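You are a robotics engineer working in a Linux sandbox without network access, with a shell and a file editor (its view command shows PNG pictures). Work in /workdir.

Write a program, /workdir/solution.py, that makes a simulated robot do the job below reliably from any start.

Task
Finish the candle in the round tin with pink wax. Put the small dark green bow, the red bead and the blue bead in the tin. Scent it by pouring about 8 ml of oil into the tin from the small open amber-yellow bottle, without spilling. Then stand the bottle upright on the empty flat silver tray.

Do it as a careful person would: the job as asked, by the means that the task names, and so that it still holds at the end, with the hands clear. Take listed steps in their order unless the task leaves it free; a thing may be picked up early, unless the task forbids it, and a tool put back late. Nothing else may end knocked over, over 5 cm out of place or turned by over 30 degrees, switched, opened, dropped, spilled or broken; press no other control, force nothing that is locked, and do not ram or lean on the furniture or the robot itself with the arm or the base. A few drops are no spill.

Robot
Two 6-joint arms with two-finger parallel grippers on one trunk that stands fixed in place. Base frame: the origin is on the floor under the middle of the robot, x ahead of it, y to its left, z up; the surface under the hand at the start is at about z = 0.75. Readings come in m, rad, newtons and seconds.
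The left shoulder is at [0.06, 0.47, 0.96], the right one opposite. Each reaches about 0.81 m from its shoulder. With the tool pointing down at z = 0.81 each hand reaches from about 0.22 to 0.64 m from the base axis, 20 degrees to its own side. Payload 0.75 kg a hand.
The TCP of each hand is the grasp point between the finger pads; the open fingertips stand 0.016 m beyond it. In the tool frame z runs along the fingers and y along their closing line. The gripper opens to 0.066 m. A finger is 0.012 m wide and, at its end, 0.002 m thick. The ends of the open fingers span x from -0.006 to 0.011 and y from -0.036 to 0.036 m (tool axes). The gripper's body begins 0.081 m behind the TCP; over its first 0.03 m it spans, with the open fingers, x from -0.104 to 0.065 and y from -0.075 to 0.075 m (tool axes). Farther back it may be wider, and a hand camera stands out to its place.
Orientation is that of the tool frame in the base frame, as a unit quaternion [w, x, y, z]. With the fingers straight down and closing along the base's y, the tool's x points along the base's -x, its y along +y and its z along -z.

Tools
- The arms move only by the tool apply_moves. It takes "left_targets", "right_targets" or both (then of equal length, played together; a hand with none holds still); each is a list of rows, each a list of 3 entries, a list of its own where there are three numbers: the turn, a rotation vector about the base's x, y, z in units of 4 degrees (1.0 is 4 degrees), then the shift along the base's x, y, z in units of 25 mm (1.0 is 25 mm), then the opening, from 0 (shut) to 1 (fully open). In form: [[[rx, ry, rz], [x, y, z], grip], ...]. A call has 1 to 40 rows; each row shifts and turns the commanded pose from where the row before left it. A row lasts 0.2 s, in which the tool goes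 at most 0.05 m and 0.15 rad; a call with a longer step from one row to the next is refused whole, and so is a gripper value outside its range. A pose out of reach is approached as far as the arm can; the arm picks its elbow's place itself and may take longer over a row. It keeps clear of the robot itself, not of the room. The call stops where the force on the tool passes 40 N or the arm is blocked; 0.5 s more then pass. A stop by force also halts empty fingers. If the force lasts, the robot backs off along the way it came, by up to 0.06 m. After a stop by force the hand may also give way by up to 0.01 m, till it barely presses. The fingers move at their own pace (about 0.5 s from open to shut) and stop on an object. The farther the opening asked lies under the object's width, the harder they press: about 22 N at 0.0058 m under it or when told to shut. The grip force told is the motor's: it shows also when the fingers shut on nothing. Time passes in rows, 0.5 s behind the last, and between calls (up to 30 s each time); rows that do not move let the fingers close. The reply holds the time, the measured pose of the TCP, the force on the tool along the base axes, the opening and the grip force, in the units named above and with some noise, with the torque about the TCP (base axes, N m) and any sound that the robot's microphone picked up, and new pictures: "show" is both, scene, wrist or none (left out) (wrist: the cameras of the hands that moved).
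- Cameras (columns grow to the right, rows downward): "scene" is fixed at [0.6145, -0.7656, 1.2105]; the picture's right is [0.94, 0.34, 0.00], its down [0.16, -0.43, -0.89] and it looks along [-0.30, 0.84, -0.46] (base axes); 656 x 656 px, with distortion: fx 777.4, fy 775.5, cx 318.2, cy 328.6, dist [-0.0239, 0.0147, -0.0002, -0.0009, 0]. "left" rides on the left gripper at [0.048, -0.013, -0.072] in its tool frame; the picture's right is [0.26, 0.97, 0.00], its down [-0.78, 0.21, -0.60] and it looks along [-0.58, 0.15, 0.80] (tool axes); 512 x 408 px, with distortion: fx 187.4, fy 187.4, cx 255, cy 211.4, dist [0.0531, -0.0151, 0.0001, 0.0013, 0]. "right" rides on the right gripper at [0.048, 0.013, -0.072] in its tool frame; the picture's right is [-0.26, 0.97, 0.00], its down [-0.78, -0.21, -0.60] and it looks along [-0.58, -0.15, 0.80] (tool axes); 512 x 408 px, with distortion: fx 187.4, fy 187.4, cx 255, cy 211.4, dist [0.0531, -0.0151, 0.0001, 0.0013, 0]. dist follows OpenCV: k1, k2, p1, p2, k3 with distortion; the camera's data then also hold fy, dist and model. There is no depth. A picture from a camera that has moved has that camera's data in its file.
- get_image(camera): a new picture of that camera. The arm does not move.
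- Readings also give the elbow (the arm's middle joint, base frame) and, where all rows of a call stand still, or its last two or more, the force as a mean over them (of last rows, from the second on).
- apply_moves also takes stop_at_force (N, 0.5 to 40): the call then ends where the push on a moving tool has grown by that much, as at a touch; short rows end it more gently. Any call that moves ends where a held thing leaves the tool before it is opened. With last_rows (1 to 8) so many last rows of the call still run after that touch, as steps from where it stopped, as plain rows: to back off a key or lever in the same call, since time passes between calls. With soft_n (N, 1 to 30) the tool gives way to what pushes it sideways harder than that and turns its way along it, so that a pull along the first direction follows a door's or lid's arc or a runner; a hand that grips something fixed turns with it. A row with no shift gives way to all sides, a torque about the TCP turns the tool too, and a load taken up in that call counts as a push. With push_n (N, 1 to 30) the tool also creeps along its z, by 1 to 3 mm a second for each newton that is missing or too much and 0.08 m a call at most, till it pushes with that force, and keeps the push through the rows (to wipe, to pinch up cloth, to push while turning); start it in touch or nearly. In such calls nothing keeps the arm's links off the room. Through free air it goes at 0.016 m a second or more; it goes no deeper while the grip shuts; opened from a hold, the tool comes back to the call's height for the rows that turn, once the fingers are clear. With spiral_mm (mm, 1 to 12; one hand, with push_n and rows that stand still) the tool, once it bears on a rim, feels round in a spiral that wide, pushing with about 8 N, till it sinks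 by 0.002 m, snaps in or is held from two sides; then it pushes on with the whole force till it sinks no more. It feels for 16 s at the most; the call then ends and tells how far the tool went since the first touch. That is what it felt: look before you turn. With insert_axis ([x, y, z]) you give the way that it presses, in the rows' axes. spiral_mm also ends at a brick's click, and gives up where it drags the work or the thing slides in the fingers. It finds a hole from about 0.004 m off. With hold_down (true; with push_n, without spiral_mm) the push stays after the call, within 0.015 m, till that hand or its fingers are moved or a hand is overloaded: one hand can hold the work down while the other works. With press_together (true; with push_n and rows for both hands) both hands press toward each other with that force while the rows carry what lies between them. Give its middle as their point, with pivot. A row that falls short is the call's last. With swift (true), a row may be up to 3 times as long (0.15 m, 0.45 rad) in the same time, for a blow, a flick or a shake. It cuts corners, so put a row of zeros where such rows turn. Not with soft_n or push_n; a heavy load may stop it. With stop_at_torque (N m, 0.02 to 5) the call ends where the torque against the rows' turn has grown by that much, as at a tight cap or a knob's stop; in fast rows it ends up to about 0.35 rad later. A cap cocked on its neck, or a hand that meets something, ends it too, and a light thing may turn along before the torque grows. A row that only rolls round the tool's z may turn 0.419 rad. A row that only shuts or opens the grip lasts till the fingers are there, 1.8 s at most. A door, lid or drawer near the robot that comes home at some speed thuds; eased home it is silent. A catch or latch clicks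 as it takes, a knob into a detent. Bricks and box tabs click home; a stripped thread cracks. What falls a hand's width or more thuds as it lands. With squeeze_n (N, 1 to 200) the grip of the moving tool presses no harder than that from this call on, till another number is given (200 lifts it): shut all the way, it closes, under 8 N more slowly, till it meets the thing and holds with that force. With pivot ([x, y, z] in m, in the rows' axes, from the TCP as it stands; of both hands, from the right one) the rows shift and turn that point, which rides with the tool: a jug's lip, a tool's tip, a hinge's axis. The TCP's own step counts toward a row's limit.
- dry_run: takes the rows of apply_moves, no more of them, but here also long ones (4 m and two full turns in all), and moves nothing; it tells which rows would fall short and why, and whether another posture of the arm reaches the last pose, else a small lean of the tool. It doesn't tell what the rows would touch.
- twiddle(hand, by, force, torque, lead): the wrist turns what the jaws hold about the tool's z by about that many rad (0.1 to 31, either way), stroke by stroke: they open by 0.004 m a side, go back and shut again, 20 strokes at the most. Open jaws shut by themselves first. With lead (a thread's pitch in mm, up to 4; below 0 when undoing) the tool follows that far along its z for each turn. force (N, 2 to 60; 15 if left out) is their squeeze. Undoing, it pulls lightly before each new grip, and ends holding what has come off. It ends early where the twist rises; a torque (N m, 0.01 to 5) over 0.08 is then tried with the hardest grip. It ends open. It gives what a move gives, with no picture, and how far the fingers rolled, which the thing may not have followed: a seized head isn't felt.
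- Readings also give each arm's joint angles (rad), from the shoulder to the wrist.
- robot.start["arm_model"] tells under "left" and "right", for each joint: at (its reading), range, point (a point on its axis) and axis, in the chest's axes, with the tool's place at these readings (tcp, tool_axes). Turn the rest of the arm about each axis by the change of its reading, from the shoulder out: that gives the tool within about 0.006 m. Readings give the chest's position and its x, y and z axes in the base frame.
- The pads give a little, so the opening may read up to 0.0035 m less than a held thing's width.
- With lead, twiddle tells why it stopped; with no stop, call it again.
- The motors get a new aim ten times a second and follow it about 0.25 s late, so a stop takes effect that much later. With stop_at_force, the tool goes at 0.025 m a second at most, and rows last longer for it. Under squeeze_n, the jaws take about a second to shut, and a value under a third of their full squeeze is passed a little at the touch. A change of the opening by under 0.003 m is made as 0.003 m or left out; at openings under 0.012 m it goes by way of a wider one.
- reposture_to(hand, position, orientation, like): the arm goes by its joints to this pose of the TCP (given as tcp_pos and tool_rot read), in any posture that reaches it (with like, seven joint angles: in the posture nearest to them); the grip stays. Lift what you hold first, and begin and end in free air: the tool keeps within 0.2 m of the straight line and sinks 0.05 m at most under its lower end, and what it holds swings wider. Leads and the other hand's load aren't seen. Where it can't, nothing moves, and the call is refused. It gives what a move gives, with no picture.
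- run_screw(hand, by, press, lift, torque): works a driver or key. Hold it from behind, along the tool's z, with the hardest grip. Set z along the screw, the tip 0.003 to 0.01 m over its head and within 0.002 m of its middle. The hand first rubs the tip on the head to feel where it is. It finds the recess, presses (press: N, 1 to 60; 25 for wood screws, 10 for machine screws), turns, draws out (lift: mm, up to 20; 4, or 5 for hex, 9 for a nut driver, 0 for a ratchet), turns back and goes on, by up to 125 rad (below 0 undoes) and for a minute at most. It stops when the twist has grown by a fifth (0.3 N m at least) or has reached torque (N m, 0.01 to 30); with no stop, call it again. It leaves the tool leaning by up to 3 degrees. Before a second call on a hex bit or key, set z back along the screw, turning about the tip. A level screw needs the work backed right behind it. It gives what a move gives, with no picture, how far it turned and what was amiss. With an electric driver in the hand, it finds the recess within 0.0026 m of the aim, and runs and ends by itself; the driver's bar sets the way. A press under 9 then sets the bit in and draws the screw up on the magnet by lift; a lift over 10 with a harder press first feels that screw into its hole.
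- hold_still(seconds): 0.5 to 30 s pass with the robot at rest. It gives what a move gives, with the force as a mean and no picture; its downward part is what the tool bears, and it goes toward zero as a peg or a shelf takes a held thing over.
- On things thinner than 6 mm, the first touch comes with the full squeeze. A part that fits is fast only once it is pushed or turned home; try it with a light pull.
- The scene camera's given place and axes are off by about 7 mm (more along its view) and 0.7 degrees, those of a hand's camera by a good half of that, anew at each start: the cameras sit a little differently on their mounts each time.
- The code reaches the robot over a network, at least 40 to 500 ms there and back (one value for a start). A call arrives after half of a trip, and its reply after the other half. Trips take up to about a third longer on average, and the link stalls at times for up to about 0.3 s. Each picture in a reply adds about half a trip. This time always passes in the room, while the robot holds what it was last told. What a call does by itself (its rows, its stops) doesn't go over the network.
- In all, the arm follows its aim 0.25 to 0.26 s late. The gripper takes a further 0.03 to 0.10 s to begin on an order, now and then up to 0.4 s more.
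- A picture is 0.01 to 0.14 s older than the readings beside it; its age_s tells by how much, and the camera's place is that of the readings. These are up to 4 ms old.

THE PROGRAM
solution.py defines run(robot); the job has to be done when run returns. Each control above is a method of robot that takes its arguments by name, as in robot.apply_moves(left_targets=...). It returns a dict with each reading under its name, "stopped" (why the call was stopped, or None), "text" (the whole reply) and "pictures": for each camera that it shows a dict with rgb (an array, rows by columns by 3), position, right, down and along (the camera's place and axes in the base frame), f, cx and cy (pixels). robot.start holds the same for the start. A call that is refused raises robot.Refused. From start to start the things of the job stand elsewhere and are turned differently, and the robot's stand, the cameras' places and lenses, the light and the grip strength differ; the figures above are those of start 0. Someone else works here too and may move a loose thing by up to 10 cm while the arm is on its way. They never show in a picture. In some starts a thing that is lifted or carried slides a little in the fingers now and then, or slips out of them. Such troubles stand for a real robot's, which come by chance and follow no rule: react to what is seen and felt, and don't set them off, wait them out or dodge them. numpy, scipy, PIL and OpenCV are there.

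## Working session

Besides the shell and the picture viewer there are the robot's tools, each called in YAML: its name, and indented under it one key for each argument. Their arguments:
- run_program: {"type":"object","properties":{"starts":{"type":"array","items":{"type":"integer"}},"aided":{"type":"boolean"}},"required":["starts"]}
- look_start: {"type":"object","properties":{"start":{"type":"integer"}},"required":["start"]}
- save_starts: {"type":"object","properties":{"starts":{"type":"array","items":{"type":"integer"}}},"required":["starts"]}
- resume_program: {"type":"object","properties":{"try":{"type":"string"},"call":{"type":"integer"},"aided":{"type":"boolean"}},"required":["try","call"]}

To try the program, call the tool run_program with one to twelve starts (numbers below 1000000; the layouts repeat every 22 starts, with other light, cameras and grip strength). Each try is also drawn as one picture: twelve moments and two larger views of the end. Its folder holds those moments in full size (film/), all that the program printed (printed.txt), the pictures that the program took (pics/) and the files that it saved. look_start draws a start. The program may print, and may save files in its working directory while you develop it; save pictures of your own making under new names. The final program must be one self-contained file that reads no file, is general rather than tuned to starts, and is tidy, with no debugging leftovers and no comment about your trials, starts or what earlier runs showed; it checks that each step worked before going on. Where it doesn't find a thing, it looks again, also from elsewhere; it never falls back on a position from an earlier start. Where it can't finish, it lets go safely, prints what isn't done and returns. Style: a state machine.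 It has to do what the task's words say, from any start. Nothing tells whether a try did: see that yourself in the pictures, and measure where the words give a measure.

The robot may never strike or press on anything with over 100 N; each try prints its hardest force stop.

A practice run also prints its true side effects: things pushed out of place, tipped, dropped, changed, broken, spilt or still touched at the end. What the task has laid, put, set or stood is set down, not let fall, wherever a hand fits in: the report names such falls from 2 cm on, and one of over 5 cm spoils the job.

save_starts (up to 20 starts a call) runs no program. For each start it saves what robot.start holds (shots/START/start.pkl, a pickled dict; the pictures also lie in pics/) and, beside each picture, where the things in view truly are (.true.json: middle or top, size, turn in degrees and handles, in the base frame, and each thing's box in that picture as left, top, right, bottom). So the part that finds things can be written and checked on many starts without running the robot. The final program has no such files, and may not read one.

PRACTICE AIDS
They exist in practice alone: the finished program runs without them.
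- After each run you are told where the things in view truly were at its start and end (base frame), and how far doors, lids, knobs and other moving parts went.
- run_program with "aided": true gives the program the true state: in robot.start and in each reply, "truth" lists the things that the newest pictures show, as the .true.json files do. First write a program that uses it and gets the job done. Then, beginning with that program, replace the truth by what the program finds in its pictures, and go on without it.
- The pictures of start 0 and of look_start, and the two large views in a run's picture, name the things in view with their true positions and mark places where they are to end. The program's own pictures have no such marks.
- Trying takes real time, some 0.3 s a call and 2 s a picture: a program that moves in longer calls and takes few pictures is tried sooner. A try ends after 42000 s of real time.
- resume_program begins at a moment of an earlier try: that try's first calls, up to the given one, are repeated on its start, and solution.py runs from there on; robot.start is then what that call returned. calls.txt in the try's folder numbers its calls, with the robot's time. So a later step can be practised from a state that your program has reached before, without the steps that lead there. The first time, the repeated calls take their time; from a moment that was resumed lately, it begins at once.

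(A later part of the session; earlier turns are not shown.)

```bash
cd /workdir; cat src/h_oil.py src/i_plan.py
```

```text
# ---------------------------------------------------------------------------------------------
# The bottle in the hand

BORE, NECK_BORE, BOTTLE_FLOOR = 0.0163, 0.0132, 0.0015
ML_PER_METRE = math.pi * BORE ** 2 * 1e6
MENISCUS = 0.0025                   # how far oil stands over the lip before it runs
BOTTLE_LEAN = math.radians(55)      # lets the hand's camera see the bottle from the side
BOTTLE_GRIP, BOTTLE_AHEAD = 0.039, 0.0045       # the TCP over its foot, and its axis ahead of the TCP


@dataclass
class Hold:
    """The foot and the axis of the bottle in the tool frame."""
    foot: np.ndarray
    axis: np.ndarray

    @property
    def slipping(self):
        """Whether the fingers have come near the neck or the bottle has swung far."""
        return -self.foot @ self.axis > BOTTLE_GRIP + 0.011 or self.axis @ PLAIN_HOLD.axis < math.cos(0.18)

    def shell(self):
        aside = unit(np.cross(self.axis, [0, 1, 0]))
        ring = BOTTLE_RADIUS * level(np.arange(8) * math.pi / 4)[:, :2] @ [aside, np.cross(self.axis, aside)]
        return np.vstack([hand_shell(2 * BOTTLE_RADIUS)] + [self.foot + h * self.axis + ring for h in np.linspace(0, BOTTLE_HEIGHT, 4)])

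    def standing(self, headings):
        """Tool axes that have the bottle upright, and the TCP's place from its foot."""
        axes = tool_axes(headings, math.acos(-self.axis[2]))
        return axes, -axes @ self.foot

    def lip(self, axes):
        """Where oil leaves the tilted bottle, from the TCP, and the level direction that it goes in."""
        axis = axes @ self.axis
        downhill = unit(axis[..., 2:] * axis - UP)
        return axes @ self.foot + BOTTLE_HEIGHT * axis + NECK_RADIUS * downhill, unit(axis * [1, 1, 0])

    def tilt(self, axes):
        return math.acos(np.clip((axes @ self.axis)[2], -1, 1))

    def roll_for(self, tilt):
        """The roll about the tool's z that tilts the upright bottle so far."""
        square = self.axis[2] ** 2
        return math.acos(np.clip((math.cos(tilt) - square) / (1 - square), -1, 1))


PLAIN_HOLD = Hold(tool_axes(0, BOTTLE_LEAN).T @ [BOTTLE_AHEAD, 0, -BOTTLE_GRIP], tool_axes(0, BOTTLE_LEAN).T @ UP)


def tilt_keeping(volume):
    """The tilt at which the bottle holds just this much."""
    heights, across = np.meshgrid(np.arange(BOTTLE_FLOOR, BOTTLE_HEIGHT, 2e-4), np.arange(-BORE, BORE, 2e-4))
    cells = 2 * np.sqrt((np.interp(heights, [0.048, 0.053], [BORE, NECK_BORE]) ** 2 - across ** 2).clip(0)) * 2e-4 ** 2 * 1e6
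    tilts = np.radians(np.arange(115, 20, -1.0))
    kept = [cells[(heights - BOTTLE_HEIGHT) * math.cos(t) + (across + NECK_BORE) * math.sin(t) < MENISCUS].sum() for t in tilts]
    return np.interp(volume, kept, tilts)


def bottle_arcs(eye, foot, axis, height, radius, side):
    """Arcs on the near (side 1) or far (-1) side of bottles, with the way to the foot on their left as seen from `eye`."""
    toward, aside, _ = around_bottle(eye, foot, axis)
    angles = np.linspace(1.15, -1.15, 17)[:, None]
    return (foot + height * axis)[:, None] + radius * (side * np.cos(angles) * toward + np.sin(angles) * aside)


def fit_hold(view, hold, spread):
    """The bottle's pose in the tool frame from close by, and how well it matches.

    `spread` is how far it may be from `hold`: shifted onward, aside and up, and tipped onward and aside."""
    frame = np.array([np.cross([0, 1, 0], hold.axis), [0, 1, 0], hold.axis])
    light = np.log(view.colour[..., 1] + 0.05)

    def poses(trials):
        tipped = trials[:, 3:] @ frame[:2]
        return hold.foot + trials[:, :3] @ frame - BOTTLE_GRIP * tipped, unit(hold.axis + tipped)

    def score(trials, coarse):
        foot, axis = poses(trials)
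        foot, axis, gap = view.from_tool(foot), axis @ view.tool[1].T, 1.2 + 3 * coarse
        sides = np.tanh(-view.across(view.yellow, bottle_outline(view.place, foot, axis), gap) / 0.2)
        mouth = np.tanh(-view.across(view.yellow, bottle_arcs(view.place, foot, axis, BOTTLE_HEIGHT, NECK_RADIUS, -1), gap) / 0.12)
        floor = np.tanh(view.across(-light, bottle_arcs(view.place, foot, axis, BOTTLE_FLOOR, BORE, 1), gap) / 0.5)
        return 0.65 * sides.mean(-1) + 0.1 * mouth.mean(-1) + 0.25 * floor.mean(-1) - 0.006 * ((trials / spread) ** 2).sum(-1)

    best, match = search(score, np.zeros(5), spread, 12, 800)
    foot, axis = poses(best[None])
    return Hold(foot[0], axis[0]), match


def oil_volume(views, hold, most):
    """How much the upright bottle holds, from the outline of the oil's surface, and how clear that is."""
    volumes, match = np.arange(0.5, most, 0.08), 0
    for view in views:
        middles = view.from_tool(hold.foot + np.outer(BOTTLE_FLOOR + volumes / ML_PER_METRE, hold.axis))
        near, far = (view.across(np.log(view.colour + 0.05), bottle_arcs(view.place, middles, UP, 0, BORE, side), 1.0)
                     for side in (1, -1))
        match = match + (2 * np.tanh(near[..., 1:].mean(-1) / 0.15) + np.tanh(length(far) / 0.2)).mean(-1) / 3 / len(views)
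    best = match.argmax()
    weights = (match - 0.7 * match[best]).clip(0) * (np.abs(volumes - volumes[best]) < 1.2)
    return weights @ volumes / (weights.sum() + 1e-9), match[best]


# ---------------------------------------------------------------------------------------------
# Choosing the tool's poses

TRINKETS = (BOW, RED_BEAD, BLUE_BEAD)
HEADINGS = np.radians(np.arange(-180, 180, 15))
TRINKET_LEANS = np.radians([0, 10, 20, 30, 40])
TRINKET_OPENING = 0.038
NIP = np.array([0.004, 0, 0.011])       # where in the tool frame a trinket is held
CARRY = 0.045 * UP                      # things are carried low, just over the tin


@dataclass
class Plan:
    """A pose of the tool; false if it can't be had."""
    score: float
    place: np.ndarray
    axes: np.ndarray
    way: int = 0        # of the roll that pours

    def __bool__(self):
        return bool(self.score > -np.inf)


def combine(*values):
    """All combinations of the values, as one array for each."""
    indices = np.indices([len(v) for v in values]).reshape(len(values), -1)
    return [np.asarray(v)[i] for v, i in zip(values, indices)]


def nipping(foot, axes):
    """The TCP's place with the fingertips on the level of `foot` and the nip over it."""
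    depth = -(axes @ FINGER_OUTLINE[1:3].T)[..., 2, :].min(-1)
    return foot - (axes @ NIP) * [1, 1, 0] + depth[..., None] * UP


def withdrawal(name, axes):
    """The shift that takes the open hand clear of a thing."""
    return -0.07 * axes[..., 2] if name == BOTTLE else 0.06 * UP


def shifted(places, axes, *offsets):
    """Rows of poses: each pose, and then that pose moved by each of the offsets."""
    return np.stack([places] + [places + offset for offset in offsets], 1), np.stack([axes] * (1 + len(offsets)), 1)


def best_plan(room, arm, poses, shell, but, liking=0.0):
    """The first pose of the best row of poses; of equals, the nearest to the arm's own."""
    places, axes = poses
    change = np.nan_to_num(np.abs(arm.inverse(places[:, 0], axes[:, 0]) - arm.posture).max(-1))
    scores = room.rate(arm, places, axes, shell, but) + liking - 0.04 * change
    return Plan(scores.max(), places[scores.argmax(), 0], axes[scores.argmax(), 0])


def plan_take(room, arm, name, foot):
    if name == BOTTLE:
        axes, offsets = PLAIN_HOLD.standing(HEADINGS)
        poses = shifted(foot + offsets, axes, CARRY, withdrawal(name, axes) / 2, withdrawal(name, axes))
        return best_plan(room, arm, poses, hand_shell(FULL_OPENING), (name,))
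    headings, leans = combine(HEADINGS, TRINKET_LEANS)
    axes = tool_axes(headings, leans)
    liking = -0.4 * leans ** 2 - 0.3 * (name == BOW) * np.sin(headings - room.headings[name]) ** 2
    poses = shifted(nipping(foot, axes), axes, withdrawal(name, axes) / 2, withdrawal(name, axes))
    return best_plan(room, arm, poses, hand_shell(TRINKET_OPENING), (name, BENCH), liking)


def plan_set(room, arm, name, hold, feet, liking, but=()):
    """A plan to set a thing down with its foot on one of `feet`."""
    if name == BOTTLE:
        headings, index = combine(HEADINGS, np.arange(len(feet)))
        axes, offsets = hold.standing(headings)
        places, shell, liking = feet[index] + offsets, np.vstack([hand_shell(FULL_OPENING), hold.shell()]), liking[index]
    else:
        headings, leans, index = combine(HEADINGS[::2], TRINKET_LEANS, np.arange(len(feet)))
        axes, body = tool_axes(headings, leans), NIP + 0.002 * UP + KINDS[name].radius * level(np.arange(8) * math.pi / 4)
        places, shell, liking = nipping(feet[index], axes), np.vstack([hand_shell(0.02), body]), liking[index] - 0.4 * leans ** 2
    return best_plan(room, arm, shifted(places, axes, CARRY, withdrawal(name, axes)), shell, (name, BENCH, *but), liking)


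def plan_drop(room, arm, name):
    """A plan to let a trinket go just over the wax, away from those that lie in it."""
    spots = [*room.places[TIN][:2], WAX_LEVEL + 0.008] + 0.006 * level(np.arange(8) * math.pi / 4)
    gaps = [length((spots - room.places[TIN] - offset)[:, :2]) - KINDS[other].radius for other, offset in room.in_tin.items()]
    return plan_set(room, arm, name, None, spots, np.min(gaps + [np.full(len(spots), 0.015)], axis=0) / 0.02 - 0.75)


def plan_stand(room, arm, hold):
    """A plan to stand the bottle on the tray, well inside its rim."""
    x, y = combine(np.linspace(-1, 1, 7), np.linspace(-1, 1, 3))
    offsets = np.c_[np.c_[x, y] * (TRAY_HALF - 0.04), 0 * x] @ rot(2, room.headings[TRAY]).T
    return plan_set(room, arm, BOTTLE, hold, [*room.places[TRAY][:2], TRAY_FLOOR] + offsets, -0.15 * (x ** 2 + y ** 2), (TRAY,))


def plan_pour(room, arm, hold, tilt):
    """A plan for the upright bottle beside the tin, such that a roll to that tilt brings its lip over the wax."""
    axes, plans = hold.standing(HEADINGS)[0], []
    for way in (1, -1):
        lip, onward = hold.lip(axes @ rot(2, way * hold.roll_for(tilt)))
        places = (room.places[TIN] - 0.003 * onward - lip) * [1, 1, 0] + (TABLE - (axes @ hold.foot)[:, 2:]) * UP + CARRY
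        rolled = axes[:, None] @ rot(2, way * np.linspace(0, hold.roll_for(math.radians(102)), 7))
        plans.append(best_plan(room, arm, (np.stack([places] * 7, 1), rolled), hold.shell(), (BOTTLE,)))
        plans[-1].way = way
    return max(plans, key=lambda plan: plan.score)
```

```bash
cd /workdir; cat src/j_job.py
```

```text
# ---------------------------------------------------------------------------------------------
# The job

DOSE, DOSE_SLACK, MOST_OIL = 8.0, 0.5, 28.0
MOST_TROUBLES, MOST_DRAUGHTS, MOST_LOOKS = 10, 12, 5

# Poses for looking over the bench from above all that stands on it: x, y, and heading and lean in degrees.
LOOKOUTS = {
    "right": ((0.45, -0.3, -30, 0), (0.45, -0.15, -30, 0), (0.35, -0.05, -30, 30), (0.3, -0.05, 30, 0),
              (0.45, -0.15, 30, 0), (0.3, -0.2, 30, 30), (0.4, -0.3, 60, 30), (0.4, -0.2, 110, 20)),
    "left": ((0.48, 0.25, 30, 0), (0.45, 0.15, 30, 0), (0.45, 0.15, -30, 0), (0.5, 0.1, -30, 30), (0.3, 0.1, 0, 0),
             (0.3, -0.1, -60, 30), (0.3, 0.05, -90, 45), (0.35, 0.05, -120, 0)),
}
LOOKOUT_LEVEL = TABLE + 0.205


class Job:
    """The state machine. Each state is a method that returns the next; any Trouble leads to `recover`."""

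    def __init__(self, robot):
        self.robot, self.room = robot, Room()
        self.arms = [Arm(robot, "right"), Arm(robot, "left")]
        self.gains = {camera: white_balance(picture["rgb"]) for camera, picture in robot.start["pictures"].items()}
        self.scene_errors, self.calibrated = np.zeros(6), False
        self.bare = None                    # places on the bench with nothing around them
        self.arm = self.arms[0]             # the one at work
        self.target = None                  # the thing that it works on
        self.axes = None                    # the tool's axes for taking that
        self.holding, self.hold = False, PLAIN_HOLD
        self.full = self.left = None        # the oil in the bottle at first and now
        self.tilted = None                  # the tool's axes in a draught that hasn't been gauged yet
        self.tilt_error = 0.0               # how much more tilt the oil needs than reckoned
        self.on_tray = False
        self.troubles = self.draughts = 0

    def run(self):
        state = self.survey
        while state:
            try:
                note("==", state.__name__, self.target, self.arm.side)
                state = state()
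            except (Trouble, self.robot.Refused) as trouble:
                print(f"{state.__name__}: {trouble}")
                note("TROUBLE", trouble)
                self.troubles += 1
                state = None if state == self.give_up else self.recover if self.troubles < MOST_TROUBLES else self.give_up
        for name in TRINKETS:
            if name not in self.room.in_tin:
                print(f"not done: the {name} is not in the tin")
        print(f"{'not done: ' * self.needs_oil}{self.poured:.1f} ml of {DOSE:.0f} ml of oil are poured")
        if not self.on_tray:
            print("not done: the bottle does not stand on the tray")

    @property
    def poured(self):
        return 0.0 if self.full is None else self.full - self.left

    @property
    def needs_oil(self):
        return bool(self.poured < DOSE - DOSE_SLACK)

    # ----- Looking

    def look(self, arm=None):
        camera = arm.side if arm else "scene"
        picture = self.robot.get_image(camera=camera)["pictures"][camera]
        return View(picture, self.gains[camera], arm.errors if arm else self.scene_errors, arm)

    def locate(self, name, views, tolerance=0.0):
        """Look for a thing near its last place, or anywhere if it has none; note a change over `tolerance`."""
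        known = self.room.places.get(name)
        near, within = (BENCH_MIDDLE, BENCH_REACH) if known is None else (known, 0.125)
        place, heading = None, 0.0
        if name == TRAY:
            place, heading, match = find_tray(views)
            found = match > 0.5
        elif name in ROUND:
            place, match = find_round(name, views, near, within)
            found = match > 0.42
        else:
            seen = find_small(name, views, near, within)
            found = seen is not None
            if found:
                place, heading = seen.place, seen.heading
        note("  see" if found else "  NOT SEEN", name, views[0].arm.side if views[0].arm else "scene", place is not None and place[:2] * 1e3, "moved", known is not None and place is not None and (place - near)[:2] * 1e3, round(float(match if name in (TRAY, *ROUND) else seen.strength if seen else 0), 2))
        if found and (known is None or length((place - known)[:2]) > tolerance):
            self.room.places[name], self.room.headings[name] = np.r_[place[:2], TABLE], heading
        return found

    def shift_of(self, name, tolerance=0.0):
        """Find a thing again with the hand's camera, else with the scene camera; returns how far it has moved."""
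        before = self.room.places[name]
        if not (self.locate(name, [self.look(self.arm)], tolerance) or self.locate(name, [self.look()], 0.008)):
            raise Trouble(f"the {name} is not seen")
        return length(self.room.places[name] - before)

    def watch(self):
        """Notice from the scene camera whether anything has been moved."""
        view = self.look()
        for name in (BOTTLE, TIN, TRAY, *TRINKETS):
            if name in self.room.places:
                self.locate(name, [view], 0.02 if name == TRAY else 0.012)

    def look_into_tin(self, view, names):
        for name in names:
            place = find_in_wax(name, view, self.room.places[TIN])
            if place is not None:
                self.room.in_tin[name] = place - self.room.places[TIN]

    def check_hold(self):
        least, most = (0.024, 0.038) if self.target == BOTTLE else (0.003, 0.023)
        self.holding = least < self.arm.width < most
        if not self.holding:
            raise Trouble(f"the {self.target} is not in the hand")

    def refit_hold(self):
        """See how the bottle sits in the fingers now; returns the picture."""
        self.check_hold()
        view = self.look(self.arm)
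        for spread in ((0.003, 0.001, 0.003, 0.04, 0.015), (0.008, 0.002, 0.008, 0.15, 0.02)):
            hold, match = fit_hold(view, self.hold, np.array(spread))
            note("  hold", tool_axes(0, BOTTLE_LEAN) @ (hold.foot + BOTTLE_GRIP * hold.axis) * 1e3, np.degrees(tool_axes(0, BOTTLE_LEAN) @ hold.axis)[:2], round(match, 2), self.arm.width)
            if match > 0.33:
                self.hold = hold
                return view
        raise Trouble("the bottle is not seen in the hand")

    def gauge_oil(self):
        """Let the oil come to rest and see how much is left, if need be over bare bench."""
        for again in (False, True):
            if again:
                self.carry_aside(self.arm)
            self.arm.wait(2.4)
            views = [self.refit_hold(), self.look(self.arm)]
            left, match = oil_volume(views, self.hold, MOST_OIL if self.full is None else self.left + 1.5)
            note("  OIL", round(left, 2), round(match, 2), "expected")
            if match > (0.3 if again else 0.55):
                break
        else:
            raise Trouble("the level of the oil is not seen")
        if self.tilted is None:
            self.full = left
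        else:
            self.tilt_error = min(self.hold.tilt(self.tilted) - tilt_keeping(left), self.tilt_error + 0.02)
        self.left, self.tilted = left, None

    # ----- Moving

    def travel(self, place, axes):
        """Go to a pose by a way that is clear of everything."""
        arm, with_bottle = self.arm, self.holding and self.target == BOTTLE
        shell = self.hold.shell() if with_bottle else hand_shell(max(arm.opening, arm.width))
        path = self.room.route(arm, arm.posture_at(place, axes), shell, 0.02 if self.holding else 0.2,
                               self.hold.axis if with_bottle else None)
        arm.follow(path, 0.1 if self.holding else 0.15)
        note("  travel", len(path), (arm.pose[0] - place) * 1e3, arm.posture, "top", arm.forward(path)[0][:, 2].max().round(3))

    def reach(self, place, axes, within=0.0015):
        """Move straight to a pose near by and close in on it."""
        if length(place - self.arm.pose[0]) > 0.008:
            self.arm.slide(place, axes)
        left = self.arm.settle(place, axes, within)
        note("  reach", (self.arm.pose[0] - place) * 1e3)
        if left > 0.008:
            raise Trouble(f"the {self.arm.side} hand does not get to its place")

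    def withdraw(self):
        place, axes = self.arm.pose
        self.arm.slide(place + withdrawal(self.target, axes), axes)

    def park(self):
        place = np.array([0.3, -0.45 * self.arm.mirror, 1.0])
        if length(self.arm.pose[0] - place) > 0.03:
            self.travel(place, tool_axes(0, 0))

    def use(self, arm):
        if arm is not self.arm:
            self.park()
            self.arm = arm

    def close_hand(self):
        self.arm.grip(0, squeeze_n=15)
        note("  closed", self.arm.width)
        self.check_hold()
        del self.room.places[self.target]
        place, axes = self.arm.pose
        self.arm.slide(place + CARRY, axes)
        self.check_hold()

    def open_hand(self, opening=None):
        self.holding = False
        self.arm.grip(opening or (FULL_OPENING if self.target == BOTTLE else TRINKET_OPENING))

    def set_down(self, plan):
        """Lower the load from over its place till it stands, let go and draw back."""
        self.reach(plan.place + 0.008 * UP, plan.axes, 0.003)
        self.arm.slide(plan.place - 0.003 * UP, plan.axes, 0.03)
        note("  down", (self.arm.pose[0] - plan.place) * 1e3)
        self.check_hold()
        place, axes = self.arm.pose
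        self.room.places[self.target] = np.r_[(place + axes @ (self.hold.foot if self.target == BOTTLE else NIP))[:2], TABLE]
        self.open_hand()
        self.withdraw()

    def carry_aside(self, taker):
        """Carry the load over bare bench where the arm `taker` could take it; returns the plan to set it down."""
        anchors = [self.arm.pose[0]] if taker is self.arm else [self.arm.shoulder, taker.shoulder]
        spots = self.bare[np.argsort(length(self.bare[:, None] - anchors).max(1))[:40]]
        taking = np.array([plan_take(self.room, taker, self.target, spot).score for spot in spots])
        plan = plan_set(self.room, self.arm, self.target, self.hold, spots, taking)
        if not plan:
            raise Trouble(f"there is no place to put the {self.target} down")
        self.travel(plan.place + CARRY, plan.axes)
        return plan

    # ----- States

    def survey(self):
        """Look over the whole bench with all cameras."""
        views = []
        self.use(self.arms[0])
        for arm in self.arms[::-1]:
            self.use(arm)
            arm.opening = FULL_OPENING
            for x, y, heading, lean in LOOKOUTS[arm.side]:
                self.travel(np.array([x, y, LOOKOUT_LEVEL]), tool_axes(math.radians(heading), math.radians(lean)))
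                views.append(self.look(arm))
        self.park()
        views.append(self.look())
        if not self.calibrated:
            calibrate(self.arms, views)
            self.calibrated = True
            note("  errors", *[a.errors * 1e3 for a in self.arms], self.scene_errors * 1e3)
        room = self.room
        room.places = {}
        room.places[POT], room.headings[POT], match = find_pot(views)
        note("  pot", room.places[POT], np.degrees(room.headings[POT]), match)
        if match < 0.5:
            del room.places[POT]
        missing = [name for name in (TIN, BOTTLE, TRAY) if not self.locate(name, views)]
        if missing:
            raise Trouble("not seen: " + ", ".join(missing))
        for name in (CAP, PALE_BEAD, *TRINKETS):
            if name in room.in_tin or self.locate(name, views) and length(room.places[name] - room.places[TIN]) > TIN_RADIUS:
                continue
            room.places.pop(name, None)
            if name in TRINKETS:
                above = [view for view in views[:-1] if view.shows(room.places[TIN])]
                self.look_into_tin(min(above or views, key=lambda view: length((view.place - room.places[TIN])[:2])), [name])
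                if name not in room.in_tin:
                    raise Trouble(f"the {name} is not seen")
        grid = chart(TABLE)
        wood = cv2.blur(1.0 * (overhead(views, woodiness, grid) > 0.4), (19, 19))
        self.bare = grid[::8, ::8][wood[::8, ::8] > 0.93]
        return self.choose

    def choose(self):
        """Decide what to take next, and with which arm: best with one that can do all that follows."""
        room = self.room
        waiting = [name for name in TRINKETS if name not in room.in_tin] + [BOTTLE] * (self.needs_oil or not self.on_tray)
        if not waiting:
            return self.park
        self.target = name = waiting[0]
        self.watch()

        def worth(arm):
            if name == BOTTLE:
                onward = [plan_pour(room, arm, PLAIN_HOLD, math.pi / 2)] * self.needs_oil + [plan_stand(room, arm, PLAIN_HOLD)]
            else:
                onward = [plan_drop(room, arm, name)]
            taking = plan_take(room, arm, name, room.places[name])
            note("  worth", arm.side, np.array([plan.score for plan in [taking, *onward]]))
            return taking.score + sum(max(plan.score, floor) for plan, floor in zip(onward, (-3, -0.5)))

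        self.use(max(self.arms, key=worth))
        return self.approach

    def approach(self):
        """Bring the open hand near the target and see whether it is still there."""
        name = self.target
        for _ in range(MOST_LOOKS):
            plan = plan_take(self.room, self.arm, name, self.room.places[name])
            if not plan:
                raise Trouble(f"the {name} is out of reach")
            self.axes, self.arm.opening = plan.axes, FULL_OPENING if name == BOTTLE else TRINKET_OPENING
            self.travel(plan.place + withdrawal(name, plan.axes), plan.axes)
            if self.shift_of(name) < 0.012:
                return self.grasp if name == BOTTLE else self.nip
        raise Trouble(f"the {name} does not stay in place")

    def nip(self):
        """Pick a trinket off the bench."""
        name, axes = self.target, self.axes
        for height in (0.022, 0.008):
            self.reach(nipping(self.room.places[name], axes) + height * UP, axes)
            if self.shift_of(name) > 0.008:
                raise Trouble(f"the {name} has moved")
        place = nipping(self.room.places[name], axes)
        self.reach(place + 0.008 * UP, axes)
        self.arm.slide(place - 0.004 * UP, axes, 0.03)
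        note("  down", (self.arm.pose[0] - place) * 1e3)
        self.close_hand()
        return self.deliver

    def grasp(self):
        """Take the bottle by its sides and lift it."""
        axes, foot = self.axes, self.room.places[BOTTLE]
        for back in (0.035, 0.0):
            self.reach(foot - axes @ PLAIN_HOLD.foot - back * axes[:, 2], axes)
            view = self.look(self.arm)
            hold, match = fit_hold(view, Hold((foot - view.tool[0]) @ view.tool[1], view.tool[1][2]),
                                   np.array([0.005, 0.004, 0.003, 0.02, 0.02]))
            note("  fit", (view.from_tool(hold.foot) - foot) * 1e3, round(match, 2))
            if match < 0.33:
                raise Trouble("the bottle is not between the fingers")
            foot = view.from_tool(hold.foot)
        self.reach(foot - axes @ PLAIN_HOLD.foot, axes)
        self.hold, self.on_tray = PLAIN_HOLD, False
        self.close_hand()
        self.refit_hold()
        return self.deliver

    def deliver(self):
        """See that the way is as it was, and go on with what the load is for."""
        self.watch()
        return self.drop if self.target != BOTTLE else self.pour if self.needs_oil else self.stand

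    def drop(self):
        """Carry the trinket to the tin, put it in and see that it lies there."""
        room, name = self.room, self.target
        for _ in range(MOST_LOOKS):
            plan, tin = plan_drop(room, self.arm, name), room.places[TIN]
            if not plan:
                return self.hand_over
            self.travel(plan.place + 0.02 * UP, plan.axes)
            self.check_hold()
            if self.shift_of(TIN) < 0.008:
                break
        else:
            raise Trouble("the tin does not stay in place")
        place = plan.place + room.places[TIN] - tin
        self.reach(place + 0.02 * UP, plan.axes, 0.002)
        self.reach(place, plan.axes, 0.003)
        self.check_hold()
        self.open_hand(self.arm.width + 0.007)
        self.arm.slide(place + 0.045 * UP, plan.axes)
        self.open_hand()
        self.look_into_tin(self.look(self.arm), [name, *room.in_tin])
        if name not in room.in_tin:
            raise Trouble(f"the {name} is not seen in the tin")
        return self.choose

    def pour(self):
        """Pour one draught and see what is left; the first aims at half of the dose."""
        arm = self.arm
        if self.full is None or self.tilted is not None:
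            self.gauge_oil()
        if not self.needs_oil or self.draughts >= MOST_DRAUGHTS:
            return self.stand
        if self.hold.slipping:
            return self.regrip
        keep = self.left - (DOSE - self.poured) * (0.95 if self.poured > 1 else 0.5)
        tilt = min(tilt_keeping(keep) + self.tilt_error, math.radians(104))
        for _ in range(MOST_LOOKS):
            plan = plan_pour(self.room, arm, self.hold, tilt)
            if not plan:
                return self.hand_over
            if length(plan.place - arm.pose[0]) > 0.012 or length(turn_of(plan.axes @ arm.pose[1].T)) > 0.1:
                self.travel(plan.place, plan.axes)
                self.refit_hold()
            elif self.shift_of(TIN, 0.005) == 0:
                break
        else:
            raise Trouble("the tin does not stay in place")
        self.reach(plan.place, plan.axes, 0.003)
        self.draughts += 1
        rolled = self.hold.roll_for(min(tilt, tilt_keeping(self.left)) - 0.2)
        arm.roll(plan.way * rolled, 0.6)
        place, axes = arm.pose
        more = self.hold.roll_for(tilt) - self.hold.roll_for(self.hold.tilt(axes))
        miss = (place + self.hold.lip(axes @ rot(2, plan.way * more))[0] - self.room.places[TIN])[:2]
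        note("  half", (place - plan.place) * 1e3, "miss", miss * 1e3)
        if length(miss) > 0.013:
            raise Trouble("the lip is not over the tin")
        self.tilted = axes @ rot(2, plan.way * more)
        arm.roll(plan.way * more, 0.2)
        arm.wait(2)
        self.tilted = arm.pose[1]
        note("  POUR", np.degrees([tilt, self.hold.tilt(self.tilted), self.tilt_error]), "from", round(self.left, 2), "keep", round(keep, 2), "lip", (arm.pose[0] + self.hold.lip(arm.pose[1])[0] - self.room.places[TIN]) * 1e3)
        arm.roll(-plan.way * (rolled + more), 0.5)
        note("  back", (arm.pose[0] - plan.place) * 1e3)
        return self.pour

    def stand(self):
        """Stand the bottle on the tray."""
        for _ in range(MOST_LOOKS):
            plan, tray = plan_stand(self.room, self.arm, self.hold), self.room.places[TRAY]
            if not plan:
                return self.hand_over
            self.travel(plan.place + CARRY, plan.axes)
            foot = self.hold.foot
            self.locate(TRAY, [self.refit_hold(), self.look()], 0.015)
            if self.room.places[TRAY] is tray and length(self.hold.foot - foot) < 0.003:
                self.set_down(plan)
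                return self.inspect
        raise Trouble("the tray does not stay in place")

    def hand_over(self):
        """Leave the load to the other arm."""
        self.set_down(self.carry_aside(self.arms[self.arm is self.arms[0]]))
        return self.choose

    def regrip(self):
        """Put the bottle down, to take it anew."""
        self.set_down(self.carry_aside(self.arm))
        return self.choose

    def inspect(self):
        """See that the bottle stands on the tray."""
        room = self.room
        views = [self.look(self.arm)]
        self.park()
        views += [self.look(self.arm), self.look()]
        foot, match = find_round(BOTTLE, views, room.places[BOTTLE], 0.05, TRAY_FLOOR)
        self.locate(TRAY, views[1:], 0.015)
        note("  final", foot * 1e3, match)
        if match < 0.35 or (np.abs((foot - room.places[TRAY]) @ rot(2, room.headings[TRAY]))[:2] > TRAY_HALF - BOTTLE_RADIUS).any():
            raise Trouble("the bottle is not seen standing on the tray")
        self.on_tray = True
        return self.choose if self.draughts < MOST_DRAUGHTS else None

    def make_safe(self):
        """Have the bottle upright and a load clear of the bench; open and draw back an empty hand."""
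        arm = self.arm
        arm.wait(0.6)
        if self.holding and self.target == BOTTLE:
            up = arm.pose[1][2]
            arm.roll(math.atan2(*up[1::-1] * -1) , 0.5)
        self.holding = self.holding and arm.width > 0.003
        if not self.holding:
            self.open_hand()
        place, axes = arm.pose
        if place[2] < TABLE + (0.07 if self.holding and self.target == BOTTLE else 0.04 if self.holding else 0.1):
            if self.holding:
                arm.slide(place + 0.03 * UP, axes)
            else:
                self.withdraw()

    def recover(self):
        self.make_safe()
        return self.deliver if self.holding else self.survey

    def give_up(self):
        """Let go safely and get out of the way."""
        self.make_safe()
        if self.holding:
            self.set_down(self.carry_aside(self.arm))
        self.park()


def run(robot):
    Job(robot).run()
```

```bash
cd /workdir; cat src/d_blobs.py src/e_calib.py src/f_large.py src/g_room.py
```

```text
# ---------------------------------------------------------------------------------------------
# Small things, found by their colour

BOW, RED_BEAD, BLUE_BEAD, TIN, CAP, PALE_BEAD = "green bow", "red bead", "blue bead", "tin", "cap", "pale bead"


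@dataclass
class Kind:
    colour: object      # how well balanced r, g, b match it; 1 is the edge of the thing
    eye: float          # height of what that colour shows
    span: tuple         # least and greatest width of that
    radius: float
    height: float


def ratio(a, b):
    return np.log((a + 0.03) / (b + 0.03))


KINDS = {
    BOW: Kind(lambda r, g, b: np.minimum(np.minimum(ratio(0.6, r) / 0.45, (ratio(g, b) + 0.1) / 0.15), 2.25 + ratio(g, r) / 0.1),
              0.003, (0.007, 0.021), 0.011, 0.005),
    RED_BEAD: Kind(lambda r, g, b: np.minimum(ratio(r, g) / 0.5, ratio(r, b) / 0.4), 0.0065, (0.008, 0.018), 0.0065, 0.013),
    BLUE_BEAD: Kind(lambda r, g, b: np.minimum(ratio(b, r) / 0.3, ratio(b, g) / 0.19), 0.0065, (0.006, 0.018), 0.0065, 0.013),
    TIN: Kind(lambda r, g, b: np.minimum(np.minimum(ratio(r, g) / 0.22, ratio(b, g) / 0.05), r / 0.5),
              0.018, (0.022, 0.06), 0.029, 0.026),
    CAP: Kind(lambda r, g, b: np.minimum(b / 0.6, 0.2 / (np.abs(ratio(r, b)) + 1e-3)), 0.015, (0.018, 0.043), 0.018, 0.015),
    PALE_BEAD: Kind(lambda r, g, b: np.minimum(0.3 / (np.abs(ratio(r, b)) + 1e-3), b / 0.4),
                    0.0065, (0.007, 0.017), 0.0065, 0.013),
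}


@dataclass
class Sighting:
    view: View
    pixel: np.ndarray
    place: np.ndarray
    heading: float      # of its long side
    on_wood: float      # the share of its surroundings that is bare bench
    strength: float     # how well its colour matches


def woodiness(colour):
    r, g, b = np.moveaxis(colour, -1, 0)
    return (np.abs(ratio(r, g) - 0.19) < 0.13) & (np.abs(ratio(g, b) - 0.47) < 0.25) & (r > 0.3)


def sightings(view, name, floor=TABLE):
    """The patches in a picture that have the colour and the size of a thing lying at the height `floor`."""
    kind = KINDS[name]
    match = kind.colour(*np.moveaxis(view.colour, -1, 0))
    mask = (match > 1).astype(np.uint8)
    found = []
    for contour in cv2.findContours(mask, cv2.RETR_LIST, cv2.CHAIN_APPROX_NONE)[0]:
        if len(contour) < 6 or cv2.contourArea(contour, True) > 0 or not view.free[contour[:, 0, 1], contour[:, 0, 0]].all():
            continue
        patch = cv2.fillPoly(np.zeros_like(mask), [contour if name == BOW else cv2.convexHull(contour)], 1)
        pixels = np.argwhere(patch)[:, ::-1]
        rays, points = view.rays(pixels), view.at_height(pixels, floor + kind.eye)
        distance = length(points - view.place)
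        areas = (rays @ view.axes[:, 2]) ** 3 * distance ** 2 / view.focal.prod()
        if distance.max() > view.reach:
            continue
        if "bead" in name:
            place = view.at_height(view.project(view.place + (areas / distance ** 2) @ rays * 1e3), floor + kind.eye)
        else:
            areas = areas / -rays[:, 2]
            place = areas @ points / areas.sum()
        spread, directions = np.linalg.eigh(np.cov(points[:, :2].T))
        if not kind.span[0] < 2 * math.sqrt(areas.sum() / math.pi) < kind.span[1] or spread[1] > (1.2 * kind.radius) ** 2:
            continue
        ring = place + (kind.radius + 0.012) * level(np.arange(16) * math.pi / 8)
        found.append(Sighting(view, view.project(place), place, math.atan2(*directions[::-1, 1]),
                              woodiness(sample(view.colour, view.project(ring))).mean(),
                              np.percentile(match[patch > 0], 75)))
    return found


def agreed(seen, within):
    """Groups of sightings, one a view, that agree on a place; the best supported comes first."""
    groups, seen = [], list(seen)
    while seen:
        places = np.array([s.place for s in seen])
        near = length(places[:, None] - places) < within
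        middle = np.median(places[near[near.sum(1).argmax()]], axis=0)
        gaps = length(places - middle)
        order = [i for i in np.argsort(-gaps) if gaps[i] <= max(within, gaps.min())]
        groups.append(list({id(seen[i].view): seen[i] for i in order}.values()))
        seen = [s for i, s in enumerate(seen) if i not in order]
    return groups


def find_small(name, views, near, within, floor=TABLE):
    """The nearest camera's sighting of a small thing, or None."""
    def weight(group):
        return sum((s.strength - 1) * (0.3 + 0.7 * s.on_wood) + 0.3 * (length((s.place - near)[:2]) < 0.012) for s in group)

    seen = [s for view in views for s in sightings(view, name, floor) if s.strength > 1.15 and length((s.place - near)[:2]) < within]
    group = max(agreed(seen, 0.008), key=weight, default=[])
    return min(group, key=lambda s: length(s.place - s.view.place)) if weight(group) > 0.38 else None


# ---------------------------------------------------------------------------------------------
# Calibration of arms and cameras against each other

BENCH_MIDDLE, BENCH_REACH = np.array([0.42, -0.03, TABLE]), 0.45


def adjust(views, tracks):
    """Fit the errors of arms and cameras so that all sightings in a track meet in one place."""
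    owners = list({id(view.errors): view for view in views}.values())
    expected = np.concatenate([np.r_[np.zeros(12), v.arm.mount] if v.arm else np.zeros(6) for v in owners])
    spread = np.concatenate([np.repeat([0.02, 0.05, 0.005, 0.006, 0.0008] if v.arm else [0.007, 0.006], 3) for v in owners])
    places = np.array([np.median([s.place for s in track], axis=0) for track in tracks])
    marks = [(view, [(i, s.pixel) for i, track in enumerate(tracks) for s in track if s.view is view]) for view in views]

    def misfit(values):
        *errors, flat = np.split(values, np.cumsum([len(v.errors) for v in owners]))
        places[:, :2] = flat.reshape(-1, 2)
        for owner, error in zip(owners, errors):
            owner.errors[:] = error
        gaps = []
        for view, mark in marks:
            view.correct()
            gaps += [(view.project(places[i]) - pixel) / (0.5 if view.arm else 1.0) for i, pixel in mark]
        gaps = np.array(gaps) / (1 + length(np.array(gaps))[:, None] ** 2 / 2) ** 0.3
        return np.r_[gaps.ravel(), (np.concatenate(errors) - expected) / spread]

    start = np.concatenate([v.errors for v in owners] + [places[:, :2].ravel()])
    misfit(least_squares(misfit, start, x_scale=0.01, max_nfev=25, ftol=1e-4).x)


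def calibrate(arms, views):
    """Find the errors of arms and cameras from many views of the bench."""
    for arm in arms:
        arm.mount = arm.errors[12:] = mount_shift([view for view in views if view.arm is arm])
    for view in views:
        view.correct()
        view.mask_fingers()
    for names, within in (((RED_BEAD, BLUE_BEAD, TIN, CAP), 0.05), (KINDS, 0.008)):
        groups = [agreed([s for view in views for s in sightings(view, name)
                          if length(s.place - BENCH_MIDDLE) < BENCH_REACH and s.on_wood > 0.6], within) for name in names]
        tracks = [group[0] for group in groups if group and len(group[0]) > 2]
        if len(tracks) < 2:
            raise Trouble("too little is seen to calibrate the cameras")
        adjust(views, tracks)


# ---------------------------------------------------------------------------------------------
# Larger things, found by their shape

BOTTLE, TRAY = "bottle", "tray"
BOTTLE_RADIUS, NECK_RADIUS, BOTTLE_HEIGHT = 0.0175, 0.0145, 0.067
BOTTLE_SIDE = np.array([(h, BOTTLE_RADIUS) for h in np.linspace(0.001, 0.048, 9)]
                       + [(h, NECK_RADIUS) for h in np.linspace(0.053, BOTTLE_HEIGHT, 4)])
TIN_RADIUS, TIN_HEIGHT, WAX_RADIUS, WAX_LEVEL = 0.028, 0.026, 0.0255, TABLE + 0.014
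TRAY_HALF, TRAY_HEIGHT, TRAY_FLOOR = np.array([0.11, 0.065]), 0.012, TABLE + 0.004
POT_RADIUS, POT_RIM = 0.07, TABLE + 0.129
HANDLE_END, HANDLE_HALF_WIDTH, HANDLE_LEVEL = 0.185, 0.012, TABLE + 0.125
CELL = 0.004


def chart(z):
    """A level grid over the part of the bench that the arms can work in."""
    x, y = np.meshgrid(np.arange(0.15, 0.9, CELL), np.arange(-0.5, 0.55, CELL), indexing="ij")
    return np.stack([x, y, np.full_like(x, z)], -1)


def overhead(views, measure, points):
    """The mean of a measure of colour over the views that show each point from above; 0 where none does."""
    total, count = 0, 0.5
    for view in views:
        shown = view.shows(points) & (unit(points - view.place)[..., 2] < -0.3)
        total, count = total + shown * measure(sample(view.colour, view.project(points))), count + shown
    return (total / count).astype(np.float32)


def greyness(colour):
    """1 on bare metal, -1 on the bench, 0 on anything else."""
    r, g, b = np.moveaxis(colour, -1, 0)
    return 1.0 * ((np.abs(ratio(r, b)) < 0.22) & (np.abs(ratio(r, g)) < 0.12) & (g > 0.27)) - woodiness(colour)


def find_tray(views):
    """The tray's middle and heading, and how well it matches (1 at best)."""
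    grid = chart(TABLE + 0.006)
    grey = overhead(views, greyness, grid)
    offsets = grid[:71, :71] - grid[35, 35]
    best = (-1, None, None)
    for heading in np.radians(np.arange(0, 180, 3)):
        beyond = (np.abs(offsets @ rot(2, heading))[..., :2] - TRAY_HALF).max(-1)
        inside, around = beyond < -0.003, (beyond > 0.003) & (beyond < 0.016)
        match = cv2.filter2D(grey, -1, (inside / inside.sum() - around / around.sum()) / 2, borderType=cv2.BORDER_CONSTANT)
        if match.max() > best[0]:
            best = (match.max(), grid.reshape(-1, 3)[match.argmax()], heading)
    return best[1], best[2], best[0]


def find_pot(views):
    """The middle of the melting pot's rim, the heading of its wire handle, and how well the rim matches."""
    grid = chart(POT_RIM)
    light = overhead(views, lambda colour: np.log(colour.min(-1) + 0.1) - np.log(0.4), grid)
    offsets = grid[:41, :41] - grid[20, 20]
    radii, angles = length(offsets), np.arctan2(offsets[..., 1], offsets[..., 0])
    match = 0
    for part in range(12):
        sector = np.floor(angles * 6 / math.pi) % 12 == part
        rim, well = sector & (np.abs(radii - POT_RADIUS) < 0.004), sector & (np.abs(radii - POT_RADIUS + 0.016) < 0.006)
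        match = match + np.tanh(cv2.filter2D(light, -1, rim / rim.sum() - well / well.sum()) / 0.25) / 12
    middle = grid.reshape(-1, 3)[match.argmax()] * [1, 1, 0] + HANDLE_LEVEL * UP

    headings = np.radians(np.arange(90, 270, 1.0))[:, None]
    spine = middle + np.linspace(POT_RADIUS + 0.03, HANDLE_END - 0.012, 12)[:, None] * level(headings)
    aside = level(headings + math.pi / 2)
    votes = 0
    for view in views:
        gap = 0.002 * view.focal[0] / length(middle - view.place) + 0.5
        for offset in np.outer([-1, 1], HANDLE_HALF_WIDTH + np.array([-0.003, 0, 0.003])).ravel():
            left, right = (view.across(view.yellow, spine + (offset + step) * aside, gap) for step in (0.003, -0.003))
            votes = votes + np.tanh(np.minimum(-left, right).clip(0) / 0.1).mean(-1) ** 2
    return middle, headings[votes.argmax(), 0], match.max()


def around_bottle(eye, foot, axis):
    """Directions square to bottles' axes, toward the eye and to its side, and the distance to the eye."""
    toward = eye - foot
    toward = toward - (toward * axis).sum(-1, keepdims=True) * axis
    return unit(toward)[:, None], np.cross(axis, unit(toward))[:, None], length(toward)[:, None, None]


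def bottle_outline(eye, foot, axis):
    """The outlines of bottles as seen from `eye`."""
    toward, aside, distance = around_bottle(eye, foot, axis)
    heights, radii = BOTTLE_SIDE[:, :1], BOTTLE_SIDE[:, 1:]
    grazing = np.arccos(np.minimum(radii / distance, 1))
    above = ((eye - foot) * axis).sum(-1)[:, None, None] > BOTTLE_HEIGHT
    share = np.linspace(0, 1, 8)[1:-1, None]
    mouth = grazing[:, -1:] + share * (np.where(above, 2 * math.pi, 0) - 2 * grazing[:, -1:])
    angles = np.concatenate([grazing, mouth, -grazing[:, ::-1], (2 * share - 1) * grazing[:, :1], grazing[:, :1]], 1)
    order = np.r_[np.arange(len(radii)), [-1] * 6, np.arange(len(radii))[::-1], [0] * 7]
    return foot[:, None] + heights[order] * axis[:, None] + radii[order] * (np.cos(angles) * toward + np.sin(angles) * aside)


def bottle_hint(view, feet):
    """How much yellower than their surroundings the places over these feet are."""
    body = feet[:, None] + np.outer([0.012, 0.03, 0.048], UP)
    aside = 0.026 * unit(np.cross(UP, view.place - feet))[:, None]
    middle, left, right = (sample(view.yellow, view.project(body + k * aside)) for k in (0, 1, -1))
    return (np.clip(middle - np.maximum(left, right), -0.1, 0.25) * view.shows(body)).mean(-1)


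def tin_hint(view, feet):
    """How much of the wax would be pink, less how much around it is."""
    rings = feet[:, None, None] + np.multiply.outer([0.012, 0.045], level(np.arange(6) * math.pi / 3)) + 0.018 * UP
    pink = (KINDS[TIN].colour(*np.moveaxis(sample(view.colour, view.project(rings)), -1, 0)) > 1) & view.shows(rings)
    return pink.mean(-1) @ [1, -1]


# For each round thing: its outline as seen from a place, with the yellower side on the left, and a cheap hint.
ROUND = {
    BOTTLE: (lambda eye, feet: bottle_outline(eye, feet, UP + 0 * feet), bottle_hint),
    TIN: (lambda eye, feet: feet[:, None] + TIN_RADIUS * level(np.linspace(2 * math.pi, 0, 33)) + TIN_HEIGHT * UP, tin_hint),
}


def outline_match(view, outlines, coarse):
    """How well outlines match a picture: up to 1 if it shows them whole."""
    gap = 1.0 + coarse * view.focal[0] / length(outlines[0, 0] - view.place)
    return np.tanh(-view.across(view.yellow, outlines, gap) / 0.2).mean(-1)


def find_round(name, views, near, within, floor=TABLE):
    """The middle of the foot of the bottle or the tin, and how well its outline matches there."""
    outline, hint = ROUND[name]
    feet = chart(floor).reshape(-1, 3)
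    feet = feet[length((feet - near)[:, :2]) < within]
    hints = sum(hint(view, feet) for view in views)

    def score(trials, coarse):
        trials = np.c_[trials, np.full(len(trials), floor)]
        return sum(outline_match(view, outline(view.place, trials), 0.0007 + 0.004 * coarse) for view in views)

    found = []
    for _ in range(1 if within < 0.03 else 3):
        start = feet[hints.argmax()]
        hints[length(feet - start) < 0.025] = -np.inf
        found.append(search(score, start[:2], [0.007] * 2, 6, 150))
    flat, match = max(found, key=lambda pair: pair[1])
    foot = np.r_[flat, floor]
    return foot, match / max(0.7, sum(view.shows(outline(view.place, foot[None])).mean() for view in views))


def find_in_wax(name, view, tin):
    """Where a trinket lies in the tin, from a picture taken above it; None if it isn't seen there."""
    points = lattice(range(-23, 24), range(-23, 24), [0])
    points = points[length(points) < WAX_RADIUS - 0.002] + [*tin[:2], WAX_LEVEL]
    points = points[view.shows(points)]
    if len(points) < 500:
        return None
    colour = sample(view.colour, view.project(points))
    if name == BOW:
        matches = colour.max(-1) < 0.45 * np.median(colour.max(-1))
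    else:
        matches = KINDS[name].colour(*colour.T) > 1.4
    note("  wax", name, len(points), matches.sum())
    return np.median(points[matches], axis=0) if 20 < matches.sum() < 400 else None


# ---------------------------------------------------------------------------------------------
# What stands where, and ways past it

BENCH, POT = "bench", "pot"
MARGIN = 0.02       # the gap kept where there is room for it


# Points on the hand in the tool frame: finger rail, camera, motor housing; and on one finger.
HAND_SHELL = np.vstack(
    [lattice((-32, 0, 32), range(-75, 76, 25), (-81, -110)), lattice((40, 66), (-35, 0, 35), (-66, -100))]
    + [lattice([x], (-27, 0, 27), [z]) for x, z in ((-60, -85), (-84, -95), (-108, -105), (-128, -125), (-110, -150), (-60, -150))])
FINGER_SHELL = np.vstack([lattice(xs, (0, thick), [z]) for z, xs, thick in (
    (16, (-1, 9), 2), (8, (-4, 11), 6), (0, (-7, 12), 9), (-15, (-14, 14), 18), (-30, (-20, 17), 26),
    (-45, (-27, 20), 30), (-60, (-32, 22), 32))])
LINK_RADIUS = 0.04


def hand_shell(opening):
    finger = FINGER_SHELL + [0, opening / 2, 0]
    return np.vstack([HAND_SHELL, finger, finger * [1, -1, 1]])


def solid(place, top, radius=0.0, half=(0, 0), heading=0.0, bottom=0.0, hollow=False):
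    """An upright prism whose plan is a rectangle grown by `radius`; if hollow, only its wall."""
    return (*place[:2], heading, *half, radius, bottom, top, hollow)


class Room:
    """The places of the things' feet and their headings, and the checks of postures against them."""

    def __init__(self):
        self.places, self.headings = {}, {}
        self.in_tin = {}        # the trinkets there, each with its offset from the tin's middle

    def solids(self, but):
        known = {name: place for name, place in self.places.items() if name not in but}
        found = [solid((0, 0), 0.85, half=(0.19, 1))]       # the robot's own stand
        if BENCH not in but:
            found.append(solid((0, 0), TABLE, half=(2, 2)))
        for name, place in known.items():
            if name == TIN:
                found.append(solid(place, TABLE + TIN_HEIGHT, TIN_RADIUS - 0.001, hollow=True))
            elif name == BOTTLE:
                found.append(solid(place, place[2] + BOTTLE_HEIGHT, BOTTLE_RADIUS))
            elif name == TRAY:
                found.append(solid(place, TABLE + TRAY_HEIGHT, half=TRAY_HALF, heading=self.headings[TRAY]))
            elif name == POT:       # with its hot plate, its handle, and the clutter behind and beside it
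                heading = self.headings[POT]
                found += [solid(place, TABLE + 0.15, 0.105),
                          solid(place + level(heading) * HANDLE_END / 2, HANDLE_LEVEL + 0.01, 0.018,
                                (HANDLE_END / 2 - 0.018, 0), heading, HANDLE_LEVEL - 0.008),
                          solid(place + [0.48, 0, 0], TABLE + 0.1, half=(0.5, 1)),
                          solid(place + [0, 0.4, 0], TABLE + 0.04, half=(0.08, 0.26))]
            else:
                found.append(solid(place, place[2] + KINDS[name].height, KINDS[name].radius))
        return np.array(found, np.float32).T

    def gaps(self, arm, postures, shell, but=()):
        """The gap between the arm and each solid, for each posture; `shell` is the hand with its load."""
        elbow, wrist, axes = arm.links(postures)
        tcp = wrist + HAND * axes[..., 2]
        links = [wrist + share * (end - wrist) for end, shares in ((tcp, (0.15, 0.3)), (elbow, np.arange(0, 1, 0.12))) for share in shares]
        points = np.concatenate([tcp[:, None] + shell @ np.swapaxes(axes, 1, 2), np.stack(links, 1)], 1)
        px, py, pz = np.moveaxis(points, -1, 0).astype(np.float32)[..., None]
        x, y, heading, half_x, half_y, radius, bottom, top, hollow = self.solids(but)
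        along = np.abs((px - x) * np.cos(heading) + (py - y) * np.sin(heading)) - half_x
        aside = np.abs((py - y) * np.cos(heading) - (px - x) * np.sin(heading)) - half_y
        flat = np.hypot(along.clip(0), aside.clip(0)) + np.maximum(along, aside).clip(None, 0) - radius
        flat, high = np.where(hollow > 0, np.abs(flat), flat), np.maximum(pz - top, bottom - pz)
        gaps = np.hypot(flat.clip(0), high.clip(0)) + np.maximum(flat, high).clip(None, 0)
        gaps[:, len(shell):] -= LINK_RADIUS
        return gaps.min(1)

    def rate(self, arm, places, axes, shell, but=()):
        """How roomy and easy each row of tool poses is: 1 at best, -inf where it can't be done."""
        postures = arm.inverse(places, axes)
        possible = np.flatnonzero(np.abs(np.diff(postures, axis=1)).max((1, 2)) < 0.7)
        scores = np.full(len(places), -np.inf)
        for part in np.array_split(possible, 1 + len(possible) // 50) if len(possible) else ():
            q = postures[part]
            gap = self.gaps(arm, q.reshape(-1, 6), shell, but).reshape(len(part), -1).min(1)
            strain = ((1 - np.minimum(q - JOINT_LOW, JOINT_HIGH - q) / 0.3).clip(0) ** 2).sum(-1).max(-1)
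            scores[part] = np.where(gap > 0.001, np.sqrt(gap.clip(0, MARGIN) / MARGIN) - 0.5 * strain, -np.inf)
        return scores

    def route(self, arm, goal, shell, rise, upright=None):
        """Postures from the arm's own to `goal`, with gaps that widen away from both ends if they can.

        Detours go up to `rise` high; `upright` is a tool axis to keep so."""
        ends = np.array([arm.posture, goal])
        end_gaps = self.gaps(arm, ends, shell) - 0.003
        places, axes = arm.forward(ends)
        swing = turn_of(axes[1] @ axes[0].T)
        random = np.random.default_rng(0)
        widths = np.linspace(0, 1, 1500) ** 0.7
        for widening, wide in [(0.2, w) for w in widths[:300]] + [(0, w) for w in widths]:
            shares = np.sort(random.uniform(-0.2, 1.2, random.integers(1, 3) if wide else 0).clip(0, 1))
            stops = [arm.inverse(places[0] + share * (places[1] - places[0]) + random.normal(0, 0.15 * wide, 3) * [1, 1, 0]
                                 + rise * min(1, 4 * wide) * random.uniform(0.3, 1) * UP,
                                 rot(2, random.normal(0, wide)) @ turn(share * swing) @ axes[0]) for share in shares]
            if np.isnan(stops).any():
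                continue
            stops = [ends[0], *stops, goal]
            path = np.vstack([arm.way(a, b) for a, b in zip(stops, stops[1:])])
            track, track_axes = arm.forward(path)
            if upright is not None and (track_axes @ upright)[:, 2].min() < math.cos(0.5):
                continue
            wanted = (end_gaps + widening * length(track[:, None] - places)[..., None]).min(1).clip(None, MARGIN)
            if (self.gaps(arm, path, shell) >= wanted).all():
                return path
        raise Trouble(f"there is no free way for the {arm.side} arm")
```

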